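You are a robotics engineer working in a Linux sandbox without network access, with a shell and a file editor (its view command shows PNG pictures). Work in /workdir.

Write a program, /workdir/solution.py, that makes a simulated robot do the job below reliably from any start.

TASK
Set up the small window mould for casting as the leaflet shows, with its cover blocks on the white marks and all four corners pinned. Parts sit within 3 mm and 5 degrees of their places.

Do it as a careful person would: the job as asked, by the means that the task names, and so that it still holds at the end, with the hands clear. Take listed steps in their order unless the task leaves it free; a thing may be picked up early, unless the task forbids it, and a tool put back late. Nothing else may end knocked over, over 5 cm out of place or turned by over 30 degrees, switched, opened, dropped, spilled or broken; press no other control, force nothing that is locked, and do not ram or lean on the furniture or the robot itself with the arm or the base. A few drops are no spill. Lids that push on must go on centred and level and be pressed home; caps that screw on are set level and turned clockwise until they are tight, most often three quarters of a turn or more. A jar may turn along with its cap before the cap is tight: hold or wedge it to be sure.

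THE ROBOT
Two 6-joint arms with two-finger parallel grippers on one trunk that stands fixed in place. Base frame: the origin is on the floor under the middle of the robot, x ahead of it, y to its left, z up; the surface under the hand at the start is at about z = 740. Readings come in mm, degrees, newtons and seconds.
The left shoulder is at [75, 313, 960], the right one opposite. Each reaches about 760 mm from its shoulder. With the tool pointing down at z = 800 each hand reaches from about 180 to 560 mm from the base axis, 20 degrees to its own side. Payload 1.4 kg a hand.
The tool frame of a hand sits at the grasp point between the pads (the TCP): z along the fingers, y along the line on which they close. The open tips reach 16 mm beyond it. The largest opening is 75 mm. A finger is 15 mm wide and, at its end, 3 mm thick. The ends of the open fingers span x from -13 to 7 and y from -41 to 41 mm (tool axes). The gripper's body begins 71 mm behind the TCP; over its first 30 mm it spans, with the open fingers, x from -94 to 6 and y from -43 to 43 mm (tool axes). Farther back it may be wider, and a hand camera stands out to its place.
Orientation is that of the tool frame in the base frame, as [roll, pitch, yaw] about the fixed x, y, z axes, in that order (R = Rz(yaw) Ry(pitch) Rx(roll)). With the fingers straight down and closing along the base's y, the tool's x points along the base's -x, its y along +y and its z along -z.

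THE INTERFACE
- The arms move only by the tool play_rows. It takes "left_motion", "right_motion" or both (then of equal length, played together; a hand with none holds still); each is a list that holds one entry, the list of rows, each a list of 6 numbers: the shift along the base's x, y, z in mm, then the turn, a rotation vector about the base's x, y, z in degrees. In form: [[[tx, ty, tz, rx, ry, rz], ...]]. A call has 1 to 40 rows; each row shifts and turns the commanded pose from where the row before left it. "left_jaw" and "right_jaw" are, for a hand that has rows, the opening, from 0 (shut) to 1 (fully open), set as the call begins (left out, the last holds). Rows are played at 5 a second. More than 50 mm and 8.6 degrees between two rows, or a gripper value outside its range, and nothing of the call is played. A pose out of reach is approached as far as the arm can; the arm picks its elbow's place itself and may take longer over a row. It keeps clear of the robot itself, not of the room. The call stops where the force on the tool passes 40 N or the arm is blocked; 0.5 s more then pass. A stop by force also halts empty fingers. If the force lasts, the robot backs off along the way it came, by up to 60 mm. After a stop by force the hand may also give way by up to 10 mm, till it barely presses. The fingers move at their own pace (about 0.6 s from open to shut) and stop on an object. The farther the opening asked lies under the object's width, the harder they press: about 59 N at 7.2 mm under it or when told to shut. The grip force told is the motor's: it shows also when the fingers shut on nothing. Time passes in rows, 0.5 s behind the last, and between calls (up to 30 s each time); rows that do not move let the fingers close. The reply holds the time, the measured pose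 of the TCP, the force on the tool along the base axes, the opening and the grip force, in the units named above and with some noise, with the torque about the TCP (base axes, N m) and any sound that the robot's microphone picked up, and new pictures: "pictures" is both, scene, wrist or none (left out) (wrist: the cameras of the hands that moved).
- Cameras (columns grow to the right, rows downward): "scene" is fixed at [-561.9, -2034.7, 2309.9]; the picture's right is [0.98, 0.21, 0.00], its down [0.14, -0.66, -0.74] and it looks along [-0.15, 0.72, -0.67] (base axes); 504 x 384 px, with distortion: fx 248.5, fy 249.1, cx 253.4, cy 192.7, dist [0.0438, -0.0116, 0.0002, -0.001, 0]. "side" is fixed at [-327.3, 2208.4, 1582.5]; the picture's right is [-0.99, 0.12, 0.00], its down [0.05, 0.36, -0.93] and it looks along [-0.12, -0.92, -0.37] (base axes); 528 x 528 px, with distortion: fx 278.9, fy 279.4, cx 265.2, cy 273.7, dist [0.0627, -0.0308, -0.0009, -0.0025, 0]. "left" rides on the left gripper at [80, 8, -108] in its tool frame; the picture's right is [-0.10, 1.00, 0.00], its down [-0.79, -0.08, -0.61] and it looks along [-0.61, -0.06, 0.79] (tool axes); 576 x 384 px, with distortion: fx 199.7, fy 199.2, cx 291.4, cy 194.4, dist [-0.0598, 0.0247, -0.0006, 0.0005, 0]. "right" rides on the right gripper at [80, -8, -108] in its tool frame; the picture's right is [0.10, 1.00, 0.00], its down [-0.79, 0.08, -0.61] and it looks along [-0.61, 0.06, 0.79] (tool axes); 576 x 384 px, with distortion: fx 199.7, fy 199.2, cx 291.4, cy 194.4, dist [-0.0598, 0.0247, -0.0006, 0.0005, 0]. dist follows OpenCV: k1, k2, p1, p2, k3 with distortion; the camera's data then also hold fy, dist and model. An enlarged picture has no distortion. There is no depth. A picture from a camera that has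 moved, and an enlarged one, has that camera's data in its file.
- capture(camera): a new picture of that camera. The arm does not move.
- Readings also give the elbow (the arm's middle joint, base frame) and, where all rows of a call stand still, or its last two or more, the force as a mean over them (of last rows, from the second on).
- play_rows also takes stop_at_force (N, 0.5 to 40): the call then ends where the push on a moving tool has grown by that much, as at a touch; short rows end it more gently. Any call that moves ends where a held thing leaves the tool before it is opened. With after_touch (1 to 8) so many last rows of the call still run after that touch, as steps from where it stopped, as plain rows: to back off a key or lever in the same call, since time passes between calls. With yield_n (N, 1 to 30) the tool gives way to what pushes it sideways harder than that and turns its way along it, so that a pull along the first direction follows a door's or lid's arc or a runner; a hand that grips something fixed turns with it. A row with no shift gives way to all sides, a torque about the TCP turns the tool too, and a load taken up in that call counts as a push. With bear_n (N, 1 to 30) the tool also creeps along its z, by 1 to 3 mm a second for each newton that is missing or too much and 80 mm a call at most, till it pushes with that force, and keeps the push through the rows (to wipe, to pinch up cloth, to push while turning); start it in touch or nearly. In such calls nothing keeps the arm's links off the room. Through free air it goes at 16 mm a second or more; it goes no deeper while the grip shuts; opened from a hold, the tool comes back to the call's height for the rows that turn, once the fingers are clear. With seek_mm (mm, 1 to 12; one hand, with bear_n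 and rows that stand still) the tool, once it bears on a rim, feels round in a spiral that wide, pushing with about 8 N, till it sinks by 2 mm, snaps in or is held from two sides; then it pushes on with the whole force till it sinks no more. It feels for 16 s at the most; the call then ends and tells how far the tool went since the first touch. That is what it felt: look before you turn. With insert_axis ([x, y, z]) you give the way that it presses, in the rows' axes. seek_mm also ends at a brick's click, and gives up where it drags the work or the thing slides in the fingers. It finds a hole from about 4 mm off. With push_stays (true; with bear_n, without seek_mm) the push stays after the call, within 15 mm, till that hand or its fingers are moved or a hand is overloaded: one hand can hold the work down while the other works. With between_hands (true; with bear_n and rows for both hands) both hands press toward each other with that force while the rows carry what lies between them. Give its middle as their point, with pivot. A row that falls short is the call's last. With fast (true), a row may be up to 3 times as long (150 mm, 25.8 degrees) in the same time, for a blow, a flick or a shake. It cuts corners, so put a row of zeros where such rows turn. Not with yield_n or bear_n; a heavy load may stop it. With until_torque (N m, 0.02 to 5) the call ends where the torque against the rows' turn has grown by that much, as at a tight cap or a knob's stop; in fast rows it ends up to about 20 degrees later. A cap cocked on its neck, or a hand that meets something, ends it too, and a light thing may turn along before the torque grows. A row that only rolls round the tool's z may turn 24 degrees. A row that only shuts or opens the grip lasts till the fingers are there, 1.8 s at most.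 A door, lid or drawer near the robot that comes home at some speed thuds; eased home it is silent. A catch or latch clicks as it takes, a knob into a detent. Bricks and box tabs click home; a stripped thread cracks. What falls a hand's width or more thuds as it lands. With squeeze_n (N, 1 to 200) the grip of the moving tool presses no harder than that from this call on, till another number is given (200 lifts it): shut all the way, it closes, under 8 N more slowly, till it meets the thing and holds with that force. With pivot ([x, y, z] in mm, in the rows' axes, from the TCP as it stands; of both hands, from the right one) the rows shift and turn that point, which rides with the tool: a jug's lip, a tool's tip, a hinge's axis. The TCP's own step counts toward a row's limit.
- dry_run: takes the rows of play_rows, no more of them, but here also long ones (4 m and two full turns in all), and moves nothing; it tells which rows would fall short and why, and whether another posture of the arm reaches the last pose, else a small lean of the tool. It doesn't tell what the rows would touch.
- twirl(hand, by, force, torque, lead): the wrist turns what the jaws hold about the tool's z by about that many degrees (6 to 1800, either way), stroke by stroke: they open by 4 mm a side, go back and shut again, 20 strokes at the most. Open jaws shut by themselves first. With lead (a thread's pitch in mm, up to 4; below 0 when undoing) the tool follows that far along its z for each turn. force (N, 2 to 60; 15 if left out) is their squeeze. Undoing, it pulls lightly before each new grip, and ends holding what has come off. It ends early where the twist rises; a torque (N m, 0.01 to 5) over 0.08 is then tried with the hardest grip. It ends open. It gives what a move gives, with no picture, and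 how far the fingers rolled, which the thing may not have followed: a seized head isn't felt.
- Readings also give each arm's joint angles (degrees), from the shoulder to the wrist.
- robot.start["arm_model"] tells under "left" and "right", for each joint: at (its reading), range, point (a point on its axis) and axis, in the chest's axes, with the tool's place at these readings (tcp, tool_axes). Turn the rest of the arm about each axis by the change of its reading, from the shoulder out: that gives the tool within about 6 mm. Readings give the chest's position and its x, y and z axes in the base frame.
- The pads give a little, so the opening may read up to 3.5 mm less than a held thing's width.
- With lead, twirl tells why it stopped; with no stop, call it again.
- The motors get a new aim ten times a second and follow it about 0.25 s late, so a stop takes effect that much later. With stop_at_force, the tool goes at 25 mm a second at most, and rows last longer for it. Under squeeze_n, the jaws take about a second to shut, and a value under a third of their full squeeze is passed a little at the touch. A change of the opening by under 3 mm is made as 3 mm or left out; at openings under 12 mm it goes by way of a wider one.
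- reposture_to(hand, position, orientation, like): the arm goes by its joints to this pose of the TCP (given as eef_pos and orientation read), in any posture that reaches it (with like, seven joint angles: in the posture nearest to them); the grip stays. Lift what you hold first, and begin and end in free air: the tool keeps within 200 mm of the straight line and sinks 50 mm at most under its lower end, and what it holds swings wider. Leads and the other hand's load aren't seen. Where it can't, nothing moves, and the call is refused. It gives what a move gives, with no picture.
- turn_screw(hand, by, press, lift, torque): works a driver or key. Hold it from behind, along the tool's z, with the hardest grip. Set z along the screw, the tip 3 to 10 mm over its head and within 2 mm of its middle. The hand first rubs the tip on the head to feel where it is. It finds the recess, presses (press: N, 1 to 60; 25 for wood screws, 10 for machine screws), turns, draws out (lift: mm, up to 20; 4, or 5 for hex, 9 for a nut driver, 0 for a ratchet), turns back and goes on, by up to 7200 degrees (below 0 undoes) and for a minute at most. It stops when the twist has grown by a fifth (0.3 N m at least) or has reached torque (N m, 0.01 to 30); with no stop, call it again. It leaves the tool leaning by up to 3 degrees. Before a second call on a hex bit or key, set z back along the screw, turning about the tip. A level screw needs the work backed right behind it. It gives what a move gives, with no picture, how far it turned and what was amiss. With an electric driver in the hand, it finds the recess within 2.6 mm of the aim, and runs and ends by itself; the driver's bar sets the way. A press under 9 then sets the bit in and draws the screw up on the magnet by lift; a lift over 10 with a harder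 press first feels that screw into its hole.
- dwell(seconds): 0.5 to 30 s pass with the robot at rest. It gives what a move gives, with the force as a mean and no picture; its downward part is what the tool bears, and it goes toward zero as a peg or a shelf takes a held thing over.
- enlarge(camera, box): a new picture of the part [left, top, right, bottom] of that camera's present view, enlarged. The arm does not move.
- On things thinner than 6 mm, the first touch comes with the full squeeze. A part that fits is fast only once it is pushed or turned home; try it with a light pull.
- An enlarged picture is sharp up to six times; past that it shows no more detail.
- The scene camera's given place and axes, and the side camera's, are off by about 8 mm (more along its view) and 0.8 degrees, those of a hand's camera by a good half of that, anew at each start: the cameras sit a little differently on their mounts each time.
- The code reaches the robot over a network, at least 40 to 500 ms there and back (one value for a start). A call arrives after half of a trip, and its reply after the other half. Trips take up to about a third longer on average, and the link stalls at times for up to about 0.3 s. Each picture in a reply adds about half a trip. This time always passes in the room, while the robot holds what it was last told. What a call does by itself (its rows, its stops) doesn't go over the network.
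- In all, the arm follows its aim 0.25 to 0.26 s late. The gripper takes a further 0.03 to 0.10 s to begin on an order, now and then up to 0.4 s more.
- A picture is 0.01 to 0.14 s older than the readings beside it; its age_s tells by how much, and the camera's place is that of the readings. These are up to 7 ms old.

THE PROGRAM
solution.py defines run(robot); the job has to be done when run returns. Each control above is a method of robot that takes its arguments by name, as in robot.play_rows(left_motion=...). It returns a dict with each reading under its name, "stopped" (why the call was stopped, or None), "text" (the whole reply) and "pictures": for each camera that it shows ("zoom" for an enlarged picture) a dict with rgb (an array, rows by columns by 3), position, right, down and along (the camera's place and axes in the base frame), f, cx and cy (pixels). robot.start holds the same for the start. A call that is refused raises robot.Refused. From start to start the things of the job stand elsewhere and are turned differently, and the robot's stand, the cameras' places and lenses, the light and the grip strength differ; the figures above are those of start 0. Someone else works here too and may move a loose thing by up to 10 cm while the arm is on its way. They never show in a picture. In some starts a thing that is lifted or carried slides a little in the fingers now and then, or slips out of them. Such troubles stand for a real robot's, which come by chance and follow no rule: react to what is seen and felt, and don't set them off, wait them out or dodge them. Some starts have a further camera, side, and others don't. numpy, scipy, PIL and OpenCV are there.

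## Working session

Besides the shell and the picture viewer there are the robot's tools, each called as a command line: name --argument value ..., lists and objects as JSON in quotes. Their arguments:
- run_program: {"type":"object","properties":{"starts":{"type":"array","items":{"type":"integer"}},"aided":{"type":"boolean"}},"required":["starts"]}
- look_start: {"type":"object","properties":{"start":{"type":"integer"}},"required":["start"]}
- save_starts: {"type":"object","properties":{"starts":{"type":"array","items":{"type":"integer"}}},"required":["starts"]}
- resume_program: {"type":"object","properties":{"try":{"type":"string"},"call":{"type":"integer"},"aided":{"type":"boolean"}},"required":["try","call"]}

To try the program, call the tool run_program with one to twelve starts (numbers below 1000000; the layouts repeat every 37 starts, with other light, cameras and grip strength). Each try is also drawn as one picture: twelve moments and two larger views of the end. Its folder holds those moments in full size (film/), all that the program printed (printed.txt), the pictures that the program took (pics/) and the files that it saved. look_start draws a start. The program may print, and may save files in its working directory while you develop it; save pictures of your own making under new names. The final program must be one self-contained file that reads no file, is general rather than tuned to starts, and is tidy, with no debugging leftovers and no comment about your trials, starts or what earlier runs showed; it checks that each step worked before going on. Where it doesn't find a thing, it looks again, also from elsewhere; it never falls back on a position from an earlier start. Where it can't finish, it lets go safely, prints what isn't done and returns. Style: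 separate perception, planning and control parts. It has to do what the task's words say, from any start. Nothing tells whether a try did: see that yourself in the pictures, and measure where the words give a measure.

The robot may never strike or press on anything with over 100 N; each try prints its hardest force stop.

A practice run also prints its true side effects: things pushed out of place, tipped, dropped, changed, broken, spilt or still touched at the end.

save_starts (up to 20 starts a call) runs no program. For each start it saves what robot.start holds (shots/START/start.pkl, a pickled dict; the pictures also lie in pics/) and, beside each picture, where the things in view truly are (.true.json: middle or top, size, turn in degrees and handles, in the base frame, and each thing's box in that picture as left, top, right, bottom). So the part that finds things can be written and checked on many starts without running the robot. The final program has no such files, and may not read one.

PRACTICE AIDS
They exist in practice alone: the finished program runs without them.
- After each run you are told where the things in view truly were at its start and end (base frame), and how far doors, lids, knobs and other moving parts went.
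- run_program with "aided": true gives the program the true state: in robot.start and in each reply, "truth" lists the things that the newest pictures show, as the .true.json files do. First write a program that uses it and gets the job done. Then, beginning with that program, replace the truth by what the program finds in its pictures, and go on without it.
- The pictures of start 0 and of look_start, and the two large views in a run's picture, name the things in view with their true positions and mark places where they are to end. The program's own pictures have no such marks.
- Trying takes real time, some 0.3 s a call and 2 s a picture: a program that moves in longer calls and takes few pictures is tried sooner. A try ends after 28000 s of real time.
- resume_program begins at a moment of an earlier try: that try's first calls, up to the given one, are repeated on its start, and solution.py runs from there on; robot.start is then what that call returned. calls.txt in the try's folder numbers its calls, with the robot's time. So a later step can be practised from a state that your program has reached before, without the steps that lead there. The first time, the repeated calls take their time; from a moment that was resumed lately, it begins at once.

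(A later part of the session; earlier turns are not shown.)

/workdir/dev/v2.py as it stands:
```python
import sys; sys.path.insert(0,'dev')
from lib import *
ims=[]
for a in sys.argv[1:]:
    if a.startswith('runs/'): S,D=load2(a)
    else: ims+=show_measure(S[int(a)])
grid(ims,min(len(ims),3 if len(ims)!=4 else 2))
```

```bash
cd /workdir; export OMP_NUM_THREADS=1; cut -c1-200 runs/026_start12/log.txt | head -75
```

```text
STATE 75 cpu 1
MOVE 76 cover block right risk6.1 [ 117. -311.] lean6 -> [ -92. -100.] lean6 goal grip[-8.1  0.  17.3]
    settle 79 x1 [ 1.  -0.6  0.7 -0.1 -0.3 -0. ]
    look 81 r free
      measure n405 sup0.97 sc169 d[ 0.2  1.5  0.   0.1 -0.3 -0.3] sig[1.  1.2 0.3] cam[-0.7 -0.3 -0.6] err[0.  1.9 0.5] yaw1 tilt0
    settle 83 x2 [ 1.4 -0.4  0.1 -0.  -0.2 -0.2]
  picked 86 opening 19.1
    settle 88 x1 [ 1.1  0.8  0.7  0.1 -0.1  0.1]
    look 90 r fix[ 0.1 -0.4  0.5  0.1  0.1 -0.2]
    look 93 l fix[ 0.2  0.3 -0.3  0.1  0.   0.2]
      measure n82 sup0.77 sc24 d[ 2.2  0.3 -0.5  0.1 -0.2 -0.7] sig[0.1 1.  0.8] cam[ 0. -0. -0.] err[-0.4 -0.2 -0.5] yaw-1 tilt0
    settle 95 x1 [ 0.1 -0.1  0.  -0.1 -0.1  0.2]
    settle 97 x1 [-0.1 -0.2  0.2 -0.   0.  -0. ]
  lower 97 True [ 0.1  0.2  0.8  0.  -0.   0. ]
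    look 101 r fix[-0.4  0.2  0.2 -0.  -0.1  0.1]
      measure n274 sup0.57 sc38 d[ 2.3 -0.   3.1  0.7  3.5  0.4] sig[0.4 0.1 0.5] cam[ 0. -0. -0.] err[ 1.8 -0.   3.6] yaw0 tilt0
  CHECK 101 off [ 2.3 -0.   3.1] [3.9 3.6]
STATE 101 cpu 4
MOVE 101 cover block right risk6.4 [ 147. -409.] lean6 -> [ -92. -100.] lean6 goal grip[-8.1  0.  17.3]
    settle 104 x1 [-0.   0.6 -0.9 -0.   0.  -0. ]
    look 106 r free
      measure n342 sup0.97 sc144 d[ 1.  -0.8  0.  -0.   0.1  0.1] sig[1.  1.1 0.3] cam[-0.2  0.4 -0.6] err[0.6 0.9 0.5] yaw-0 tilt0
    settle 107 x1 [-0.1  0.1 -0.1  0.1 -0.1 -0.1]
  picked 110 opening 19.1
    settle 114 x2 [-2.  -2.4 -5.6 -0.6  0.2 -0. ]
    look 116 r fix[-0.4  0.4 -0.2  0.   0.2  0.1]
      measure n54 sup1.00 sc24 d[-0.2 -0.  -0.  -0.4 -0.4  0.3] sig[2.4 1.  2.2] cam[ 0. -0.  0.] err[-1.6 -0.3  1.5] yaw0 tilt1
    look 119 l fix[ 0.9  0.8 -1.3  0.1  0.1 -0. ]
      measure n62 sup0.94 sc24 d[ 1.8  0.4 -1.6 -0.2 -0.3 -0.3] sig[0.2 0.2 0.2] cam[-0. -0. -0.] err[ 0.2 -0.9 -0.1] yaw0 tilt1
    settle 123 x3 [-3.8 -3.9 -1.8 -1.   0.6  0.2]
    settle 128 x4 [-3.3 -4.7 -4.  -0.8  0.6 -0. ]
  lower 128 False [ 3.3  4.7  5.   0.8 -0.6  0. ]
    settle 131 x2 [0.3 1.2 6.3 0.2 0.1 0.2]
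    look 133 r free
    look 136 l fix[ 0.6  1.5 -0.5  0.2  0.1  0. ]
    settle 140 x3 [ 7.5  7.9  3.8  1.8 -1.5 -0.1]
    settle 145 x4 [ 0.9  0.5 -4.2  0.1 -0.4 -0. ]
  lower 145 False [-0.9 -0.5  5.2 -0.1  0.4  0. ]
    settle 148 x2 [-0.1 -0.3  6.   0.   0.3  0.1]
    look 150 r free
    look 153 l fix[ 0.7  0.7 -0.3  0.1  0.   0.1]
    settle 156 x2 [-0.4  0.4  0.6  0.1 -0.   0.1]
    settle 161 x4 [-2.6 -2.6 -4.1 -0.6  0.4  0. ]
  lower 161 False [ 2.6  2.6  5.1  0.6 -0.4 -0. ]
    settle 164 x2 [ 6.9  5.5  5.5  1.1 -1.4 -0. ]
    look 166 r free
    look 169 l fix[ 0.4  0.8 -0.2  0.2  0.   0.1]
      measure n18 sup0.72 sc5 d[ 4.4  0.6 -5.8  0.1 -0.2  0.5] sig[0.6 1.2 2.2] cam[ 0. -0.  0.] err[-2.6 -6.9  1. ] yaw2 tilt0
    settle 173 x3 [ 1.  -0.2  0.2 -0.  -0.1  0.1]
    settle 175 x1 [-0.3 -0.6 -0.3  0.   0.   0. ]
  lower 175 True [ 0.3  0.6  1.3 -0.  -0.  -0. ]
    look 179 r fix[-0.3 -0.4  0.4 -0.  -0.3  0. ]
      measure n315 sup0.70 sc74 d[ 3.9 -0.8  8.1  0.1 -5.3 -1. ] sig[0.5 0.  0.5] cam[ 0.1  0.  -0.1] err[ 4.3 -2.8  8.6] yaw-0 tilt0
  CHECK 179 off [ 3.9 -0.8  8.1] [9.  5.4]
STATE 179 cpu 10
MOVE 179 cover block right risk6.5 [ 212. -335.] lean6 -> [ -92. -100.] lean6 goal grip[-8.1  0.  17.3]
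    settle 182 x1 [ 1.4 -2.6  3.5 -0.9 -0.7  0.1]
    look 184 r fix[ 0.4 -0.3  0.6  0.2 -0.1 -0. ]
      measure n343 sup0.96 sc141 d[ 0.6 -1.2  0.   0.   0.1 -0. ] sig[0.5 0.5 0.3] cam[ 0.   0.1 -0.1] err[0.6 0.9 0.5] yaw-0 tilt0
    settle 185 x1 [-1.1  0.3  0.5 -0.2  0.2 -0.1]
  picked 188 opening 19.1
    settle 191 x2 [ -2.5  -3.8 -10.5  -0.8   0.5  -0.2]
    look 193 r fix[-0.3  1.2 -0.5 -0.1  0.2  0.3]
      measure n128 sup0.43 sc8 d[-4.  -0.2 -4.2 -0.1  6.   0.6] sig[2.1 0.7 2.1] cam[ 0.  0. -0.] err[-1.   2.5  3.2] yaw2 tilt1
a cover block is not where it was
EXC Missing('a cover block is not where it was') ['run:1919', 'experiment:1928', 'finish:1820', 'install:1808', 'make_move:1795', 'put:1738', 'size_up:1726', 'sight:1691']
calls 193 t 587.2 cpu 11 placed 0
```

```bash
cd /workdir; export OMP_NUM_THREADS=1; python dev/v2.py runs/026_start12 93 101 81
```

```text
(no output)
```

View /workdir/pics/mont.png

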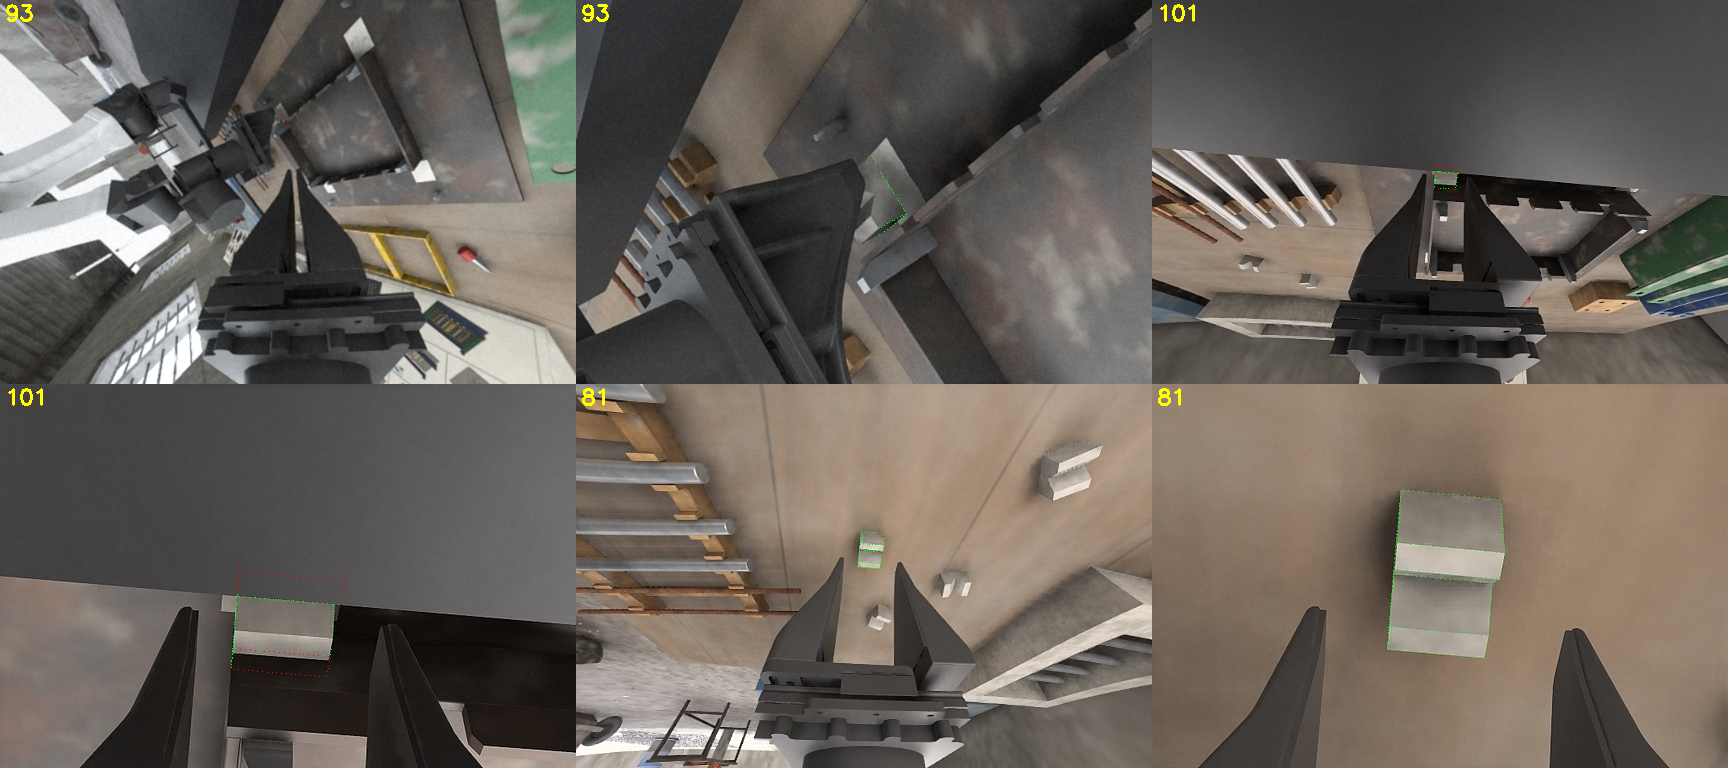

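```bash
cd /workdir; ls; wc -l src/*.py dev/*.py; cat src/a_geometry.py src/b_shape.py src/c_parts.py
```

```text
dev
old
pics
runs
shots
solution.py
src
start0
   100 src/a_geometry.py
   111 src/b_shape.py
   136 src/c_parts.py
   158 src/d_arm.py
   178 src/e_edges.py
   205 src/f_shots.py
   153 src/g_chart.py
   134 src/h_room.py
   152 src/i_plan.py
   145 src/j_control.py
   193 src/k_scout.py
   163 src/l_job.py
    15 dev/a1.py
    10 dev/a2.py
    31 dev/a3.py
    12 dev/a4.py
    12 dev/a5.py
    43 dev/a6.py
    32 dev/a7.py
    20 dev/a8.py
     8 dev/a9.py
    11 dev/b1.py
     9 dev/b2.py
    51 dev/b3.py
    44 dev/b4.py
    21 dev/b5.py
    45 dev/b6.py
     9 dev/c1.py
    16 dev/c2.py
    12 dev/c3.py
     5 dev/c4.py
    13 dev/c5.py
     5 dev/c6.py
    25 dev/c7.py
    19 dev/c8.py
    22 dev/e1.py
    37 dev/e10.py
    22 dev/e11.py
    31 dev/e12.py
    11 dev/e13.py
    28 dev/e2.py
    28 dev/e3.py
    19 dev/e4.py
    49 dev/e5.py
    25 dev/e6.py
    25 dev/e7.py
    20 dev/e8.py
    35 dev/e9.py
     6 dev/ed.py
    40 dev/ex_base.py
     5 dev/g1.py
    13 dev/g10.py
     4 dev/g2.py
    13 dev/g3.py
    11 dev/g4.py
     7 dev/g5.py
    22 dev/g6.py
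    33 dev/g7.py
    21 dev/g8.py
    15 dev/g9.py
    96 dev/hooks.py
    35 dev/kin0.py
    28 dev/layouts.py
   128 dev/lib.py
     5 dev/mk.py
    24 dev/mk0.py
    10 dev/mont.py
    32 dev/p1.py
    15 dev/p2.py
    15 dev/r1.py
    31 dev/util.py
     7 dev/v1.py
     7 dev/v2.py
     7 dev/x1.py
     2 dev/xres.py
  3280 total
"""Sets up the small window mould: cover blocks, rods, grille bars, core frame, walls, pins.

Parts: geometry and part models, perception, the arm's model, control, planning, the job.
Units are mm and degrees; poses are 4x4 matrices.
"""
import collections
import functools
import itertools

import cv2
import numpy as np
from scipy import ndimage
from scipy.sparse.csgraph import dijkstra
from scipy.spatial import ConvexHull
from scipy.spatial.transform import Rotation

inv = np.linalg.inv
norm = np.linalg.norm


# ============================================================================ geometry

def rot(axis, deg):
    c, s = np.cos(np.radians(deg)), np.sin(np.radians(deg))
    if axis == 'x':
        return np.array([[1, 0, 0], [0, c, -s], [0, s, c]])
    if axis == 'y':
        return np.array([[c, 0, s], [0, 1, 0], [-s, 0, c]])
    return np.array([[c, -s, 0], [s, c, 0], [0, 0, 1]])


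def frame(R=None, p=(0, 0, 0)):
    T = np.eye(4)
    if R is not None:
        T[:3, :3] = R
    T[:3, 3] = p
    return T


def shift(x=0.0, y=0.0, z=0.0):
    return frame(p=(x, y, z))


def flat(x, y, z, yaw=0.0):
    return frame(rot('z', yaw), (x, y, z))


def rotvec(R):
    return np.degrees(Rotation.from_matrix(R).as_rotvec())


def twist(v):
    """The pose of a shift and a rotation vector."""
    return frame(cv2.Rodrigues(np.radians(np.asarray(v[3:6], float)))[0], v[:3])


def untwist(T):
    return np.concatenate([T[..., :3, 3], rotvec(T[..., :3, :3])], -1)


def step(A, B):
    """Shift and turn, along and about the base axes, that lead from pose A to pose B."""
    return np.r_[B[:3, 3] - A[:3, 3], rotvec(B[:3, :3] @ A[:3, :3].T)]


def stepped(A, v):
    return frame(twist(v)[:3, :3] @ A[:3, :3], A[:3, 3] + v[:3])


def way(start, *ends, pace=2.5):
    """Poses that lead from start through the ends in straight steps of `pace` mm at most."""
    poses = []
    for end in ends:
        v = step(start, end)
        count = int(max(norm(v[:3]), 4 * norm(v[3:])) / pace) + 1
        poses += [stepped(start, v * (i + 1) / count) for i in range(count)]
        start = end
    return np.array(poses)


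def carry(T, points):
    return np.asarray(points, float) @ T[:3, :3].T + T[:3, 3]


def yaw_of(T):
    return np.degrees(np.arctan2(T[1, 0], T[0, 0]))


def lean_of(T):
    return np.degrees(np.arccos(np.clip(T[2, 2], -1, 1)))


def wrap(deg, period=360.0):
    return (deg + period / 2) % period - period / 2


def unit(v):
    return v / np.maximum(norm(v, axis=-1, keepdims=True), 1e-9)


# ============================================================================ part models

def box(x0, x1, y0, y1, z0, z1):
    return np.array(list(itertools.product((x0, x1), (y0, y1), (z0, z1))), float)


def ring(x, y, z, radius, sides=24):
    a = np.arange(sides) * 2 * np.pi / sides
    return np.c_[x + radius * np.cos(a), y + radius * np.sin(a), np.full(sides, float(z))]


def lathe(x, y, profile):
    """An upright round body from (z, radius) pairs."""
    return np.vstack([ring(x, y, z, radius) for z, radius in profile])


def prism(profile, x0, x1):
    """A (y, z) profile drawn out along x."""
    return np.array([(x, y, z) for x in (x0, x1) for y, z in profile], float)


class Shape:
    """A rigid thing: convex solids, outlines drawn on them and upright bores, with points along all edges.

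    A bore is (index of its solid, x, y, lower z, upper z, radius).
    """

    def __init__(self, solids, outlines=(), bores=(), spacing=1.0):
        self.bores = bores
        outlines = list(outlines) + [ring(x, y, z, radius) for _, x, y, *ends, radius in bores for z in ends]
        self.corners = np.vstack(list(solids) + list(outlines))
        self.solids, self.planes, self.balls = list(solids), [], []
        edges, first = [], 0
        for corners in solids:
            edges += self._add_solid(corners, first)
            first += len(corners)
        for line in outlines:
            for i in range(len(line)):
                edges.append((first + i, first + (i + 1) % len(line), np.zeros(3), np.zeros(3), False))
            first += len(line)
        self._sample(edges, spacing)

    def _add_solid(self, corners, first):
        hull = ConvexHull(corners)
        self.planes.append(hull.equations[np.unique(hull.equations.round(4), axis=0, return_index=True)[1]])
        middle = (corners.min(0) + corners.max(0)) / 2
        self.balls.append((middle, norm(corners - middle, axis=1).max()))
        edges = []
        for f, (triangle, neighbours) in enumerate(zip(hull.simplices, hull.neighbors)):
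            for k, g in enumerate(neighbours):
                n1, n2 = hull.equations[f, :3], hull.equations[g, :3]
                if f < g and n1 @ n2 < 0.9995:
                    i, j = np.delete(triangle, k)
                    edges.append((first + i, first + j, n1, n2, n1 @ n2 > 0.93))
        return edges

    def _sample(self, edges, spacing):
        rows = []
        for i, j, n1, n2, smooth in edges:
            length = norm(self.corners[j] - self.corners[i])
            count = max(1, int(round(length / spacing)))
            rows += [(i, j, (k + 0.5) / count, length / count, smooth, *n1, *n2) for k in range(count)]
        rows = np.array(rows, float)
        a, b = self.corners[rows[:, 0].astype(int)], self.corners[rows[:, 1].astype(int)]
        points, tangents = a + rows[:, 2:3] * (b - a), unit(b - a)
        drawn = norm(rows[:, 5:8], axis=1) < 0.5
        keep = drawn | self._is_crease(points, tangents, rows[:, 5:8], rows[:, 4] > 0)
        self.ends, self.fraction = rows[keep, :2].astype(int), rows[keep, 2]
        self.points, self.tangents, self.drawn = points[keep], tangents[keep], drawn[keep]
        self.length, self.smooth = rows[keep, 3], rows[keep, 4] > 0
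        self.face1, self.face2 = rows[keep, 5:8], rows[keep, 8:11]
        self.lot = np.arange(keep.sum()) * 0.6180339887 % 1
        size = np.ptp(self.corners, axis=0)
        self.lengthwise = (np.abs(self.tangents[:, 0]) > 0.99) & (size[0] > 4 * size[1:].max())

    def _is_crease(self, points, tangents, normals, smooth):
        """False where an edge of one solid lies buried, or flush with the face of another."""
        across = np.cross(tangents, normals)
        filled = sum(self.contains(points + 0.15 * (np.cos(a) * normals + np.sin(a) * across)).astype(int)
                     for a in (np.arange(24) + 0.5) * np.pi / 12)
        return np.where(smooth, filled <= 12, (filled != 12) & (filled < 23))

    def contains(self, points, margin=0.0):
        return self.distance(points) < margin

    def distance(self, points):
        """About how far the points lie outside."""
        return np.min([(points @ planes[:, :3].T + planes[:, 3]).max(1) for planes in self.planes], axis=0)

    def hides(self, eye, points, margin=-0.05):
        """Which points this shape, grown by the margin, hides from the eye (all in its frame)."""
        rays = points - eye
        reach = norm(rays, axis=1)
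        hidden = np.zeros(len(points), bool)
        for solid, (planes, (middle, radius)) in enumerate(zip(self.planes, self.balls)):
            along = np.clip(rays @ (middle - eye) / reach ** 2, 0, 1)
            near = ~hidden & (norm(eye + along[:, None] * rays - middle, axis=1) < radius + 2 * max(margin, 0))
            for _, x, y, *ends, bore in (b for b in self.bores if b[0] == solid):
                cuts = [eye[:2] + rays[:, :2] * (z - eye[2]) / np.minimum(rays[:, 2:], -1e-6) for z in ends]
                near &= np.maximum(*(norm(cut - (x, y), axis=1) for cut in cuts)) > bore - margin
            if not near.any():
                continue
            start = planes[:, :3] @ eye + planes[:, 3] - margin
            slope = rays[near] @ planes[:, :3].T
            cut = -start / np.where(np.abs(slope) < 1e-9, 1e-9, slope)
            enter = np.where(slope <= -1e-9, cut, 0).max(1)
            leave = np.where(slope > -1e-9, cut, 1).min(1)
            hidden[near] = np.maximum(enter, 0) < np.minimum(leave, 1 - 0.3 / reach[near])
        return hidden



def mirrored(solids, axes='xy'):
    flips = itertools.product(*[(1, -1) if axis in axes else (1,) for axis in 'xyz'])
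    return [solid * flip for flip in flips for solid in solids]


def turns(axis, count):
    return [frame(rot(axis, 360 * i / count)) for i in range(count)]


def pinches(point, across, down, width, depths, cost=0.0, leans=np.arange(-54, 55, 6)):
    """Grasps that close along `across` on a point, which lies `depth` from the TCP towards the fingertips.

    Each is (tool pose in the part's frame, width there, a cost that grows as the hold gets shallower).
    """
    upright = np.c_[np.cross(across, down), across, down]
    return [(frame(upright @ rot('y', lean), point) @ shift(0.5, 0, -depth), width, cost + depth / 10)
            for lean in leans for depth in depths]


class Kind:
    """What is known beforehand about one kind of thing.

    rests are its poses on a level surface at z = 0, the usual one first, and stored is its pose in its holder.
    goals are its places in the mould; from `entry` above them it first meets the mould, and `press` N seat it.
    colour is (hue, hue's half width, least and most saturation) against the bench's wood, see Shot.tint.
    """

    def __init__(self, name, shape, hull=None, kg=0.0, centre=(0, 0, 0), symmetries=(np.eye(4),), rests=(np.eye(4),),
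                 stored=(), grasps=(), goals=(), entry=0.0, press=0.0, squeeze=200, colour=None, painted=None):
        self.name, self.shape, self.kg, self.centre, self.colour = name, shape, kg, np.array(centre, float), colour
        self.boxes = np.array([(solid.min(0), solid.max(0)) for solid in hull or shape.solids])
        self.symmetries, self.rests, self.stored = np.array(symmetries), list(rests), list(stored)
        self.painted = painted or shape
        self.middle = (self.painted.corners.min(0) + self.painted.corners.max(0)) / 2
        self.grasps, self.goals, self.entry, self.press, self.squeeze = list(grasps), list(goals), entry, press, squeeze
        self.radius = norm(shape.corners - self.centre, axis=1).max()
        self.small = self.radius < 50
        self.axes = np.eye(3) if len(symmetries) < 24 else np.eye(3)[[np.ptp(shape.corners, axis=0).argmax()]]
        self.outline = shape.points[np.unique((shape.points / max(self.radius / 12, 4)).round(), axis=0, return_index=True)[1]]


class Thing:
    """A thing in the room; `goal` is the place in the mould that it has been put in for good."""

    def __init__(self, kind, pose):
        self.kind, self.pose, self.goal = kind, pose, None

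    @property
    def centre(self):
        return carry(self.pose, self.kind.centre)

    @property
    def features(self):
        """Groups of points that tell best where the thing is: all of a small one, else its two ends."""
        points = self.kind.outline
        ends = [points] if self.kind.small else [points[side * points[:, 0] > points[:, 0].max() - 32] for side in (1, -1)]
        return [carry(self.pose, group) for group in ends]

    def misfit(self, pose):
        """By how many mm and degrees the thing is off a pose."""
        kind = self.kind
        cosines = ((kind.axes @ (pose @ kind.symmetries)[:, :3, :3].transpose(0, 2, 1)) * (kind.axes @ self.pose[:3, :3].T)).sum(2)
        return norm(self.centre - carry(pose, kind.centre)), np.degrees(np.arccos(min(cosines.min(1).max(), 1)))


def mould_kind():
    """The pallet with its core. Its frame, on the plate's top with x away from the robot, is the world frame."""
    plate, ends = box(-149.8, 149.8, -184.8, 184.8, -4.6, 0), mirrored([box(-72.5, 72.5, 107.1, 110, 0, 31.9)], 'y')
    notches = (-66, -22, 22, 66)
    lefts = [[(-110, 19.3), (-110, 31.9)]] + [[(y + 6.5, 19.3), (y + 6.5, 28.9), (y + 8.5, 31.9)] for y in notches]
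    rights = [[(y - 6.5, 19.3), (y - 6.5, 28.9), (y - 8.5, 31.9)] for y in notches] + [[(110, 19.3), (110, 31.9)]]
    sides = [box(69.5, 72.5, -110, 110, 0, 19.3)] + [prism(a + b, 69.5, 72.5) for a, b in zip(lefts, rights)]
    post = np.vstack([box(59, 69, 96.5, 106.5, 0, 36), box(59, 65, 96.5, 102.5, 44, 44)[::2]])
    studs = mirrored([post, lathe(127.5, 110, [(0, 3.5), (11, 3.5), (16, 1.4)])])
    marks = [(x, y, 0.1) + np.array([(1, 1, 0), (1, -1, 0), (-1, -1, 0), (-1, 1, 0)]) * (16.1, 13.1, 0) for x, y in MARKS]
    return Kind('mould', Shape([plate] + ends + mirrored(sides, 'x') + studs, marks, spacing=1.5),
                hull=[plate] + ends + mirrored([box(69.5, 72.5, -110, 110, 0, 31.9)], 'x') + studs)


def round_bar(length, radius):
    return Shape([lathe(0, 0, [(-length / 2, radius), (length / 2, radius)])[:, [2, 0, 1]]])


X, Y, Z = np.eye(3)
TABLE = -5.0
MARKS = np.array([(92.5, 100), (92.5, -100), (-92.5, -100), (-92.5, 100)])
MOULD = mould_kind()

BLOCK = Kind(
    'cover block', Shape(mirrored([prism([(14, 0), (0, 0), (13, 17), (7, 17), (0, 8.9)], -10, 10)], 'y')),
    hull=[box(-10, 10, -14, 14, 0, 17)], kg=0.02, centre=(0, 0, 8), symmetries=turns('z', 2),
    grasps=[grasp for z in (8, 11) for y, across, width in ((0, X, 20), (8, X, 20), (-8, X, 20), (0, Y, 27))
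            for grasp in pinches((0, y, z), across, -Z, width, (11.5, 13.5), abs(y) / 10)],
    goals=[flat(x, y, 0, 90) for x, y in MARKS], squeeze=20, colour=(139, 28, 0.035, 0.2))
ROD = Kind(
    'ribbed rod', round_bar(270, 3), kg=0.06, symmetries=[a @ b for a in turns('z', 2) for b in turns('x', 24)],
    rests=[shift(z=3)], stored=[shift(z=19)], grasps=pinches((0, 0, 0), Y, -Z, 6, (9, 12, 14)),
    goals=[flat(x, 0, 13.5, 90) for x in (92.5, -92.5)], entry=6.5, colour=(-25, 16, 0.08, 0.5))
BAR = Kind(
    'grille bar', round_bar(200, 6), kg=0.178, symmetries=ROD.symmetries,
    rests=[shift(z=6)], stored=[shift(z=22)], grasps=pinches((0, 0, 0), Y, -Z, 12, (8, 12)),
    goals=[flat(0, y, 25.4) for y in (66, 22, -22, -66)], entry=12.5, colour=(130, 22, 0.055, 0.3))
FRAME = Kind(
    'core frame', Shape(mirrored([box(-110, 110, 69.5, 72.5, 0, 18)], 'y') + mirrored([box(107, 110, -72.5, 72.5, 0, 18)], 'x')
                        + [box(-7.5, 7.5, -72.5, 72.5, 11, 18)]),
    kg=0.43, centre=(0, 0, 10.5), symmetries=turns('z', 2), grasps=pinches((0, 0, 14.5), X, -Z, 15, (5, 9, 12)),
    goals=[flat(0, 0, 31.9, 90)], entry=12.5, press=2, colour=(-86, 15, 0.11, 9))
LONG_WALL = Kind(
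    'long wall', Shape([box(-176, 176, 0, 3, 0, 50), box(-176, 176, 0, 25, 0, 3)] + mirrored([box(151.3, 176, 0, 27, 47, 50)], 'x'),
                       bores=[(1, 110, 15, 0, 3, 4.4), (1, -110, 15, 0, 3, 4.4), (2, 164, 15, 47, 50, 4.7), (3, -164, 15, 47, 50, 4.7)]),
    kg=0.6, centre=(0, 5.7, 19),
    grasps=[grasp for across in (Y, -Y) for grasp in pinches((0, 1.5, 41), across, -Z, 3, (2, 8, 12))],
    goals=[flat(112.5, 0, 0, -90), flat(-112.5, 0, 0, 90)], entry=16, press=2, colour=(125, 15, 0.16, 9))
SHORT_WALL = Kind(
    'short wall', Shape([box(-139.5, 139.5, 0, 26, 50, 53), box(-112, 112, 0, 3, 0, 50), box(-111, 111, 0, 26, 0, 3)],
                        bores=[(0, 127.5, 14, 50, 53, 4.6), (0, -127.5, 14, 50, 53, 4.6)]),
    kg=0.5, centre=(0, 7.8, 28),
    grasps=[grasp for across in (Y, -Y) for grasp in pinches((0, 13, 51.5), across, -Z, 26, (2, 6, 10))],
    goals=[flat(0, 150, 0, 0), flat(0, -150, 0, 180)], entry=50, press=2, colour=(-161, 18, 0.08, 9))
PIN = Kind(
    'corner pin', Shape([lathe(0, 0, [(29.5, 9), (46, 9)]), lathe(0, 0, [(0, 1.45), (8, 4), (29.5, 4)])]),
    kg=0.03, centre=(0, 0, 33), symmetries=turns('z', 24), rests=[frame(rot('y', 90), (-33, 0, 9))], stored=[shift(z=4.5)],
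    grasps=pinches((0, 0, 39.5), Y, -Z, 18, (12, 14.7), leans=np.outer((1, -1), (8, 24, 36, 40, 44, 48, 52, 56, 64, 76, 90)).ravel()),
    goals=[flat(x, y, 23.5) for x in (127.5, -127.5) for y in (164, -164)], entry=29.5, press=7, squeeze=40,
    colour=(0, 11, 0.16, 9), painted=Shape([lathe(0, 0, [(29.5, 9), (46, 9)])]))
STEPS = (BLOCK, ROD, BAR, FRAME, LONG_WALL, SHORT_WALL, PIN)

RACK = Kind('bar rest', Shape(mirrored([box(62, 78, -110, 110, 0, 16)], 'x')),
            hull=mirrored([box(62, 78, -110, 110, 0, 23)], 'x') + [box(-62, 62, -84, 84, 0, 6)],
            centre=(0, 0, 8), symmetries=turns('z', 2), colour=(-56, 15, 0.06, 0.45))
PIN_BLOCK = Kind('pin block', Shape([box(-42, 42, -42, 42, 0, 34)]), centre=(0, 0, 17), symmetries=turns('z', 4),
                 colour=(-60, 18, 0.06, 0.5))
TRUNK = Kind('trunk', Shape([box(-160, 160, -435, 435, 797, 858)], spacing=3),
             hull=[box(-160, 160, -435, 435, 797, 858), box(-70, 20, -50, 50, 858, 1500)] + mirrored([box(0, 115, 245, 355, 858, 1000)], 'y'))
BENCH_BACK = Kind('back of the bench', Shape([box(388, 700, -175, 700, TABLE, 270), box(335, 700, -620, -280, TABLE, 46)], spacing=50))
```

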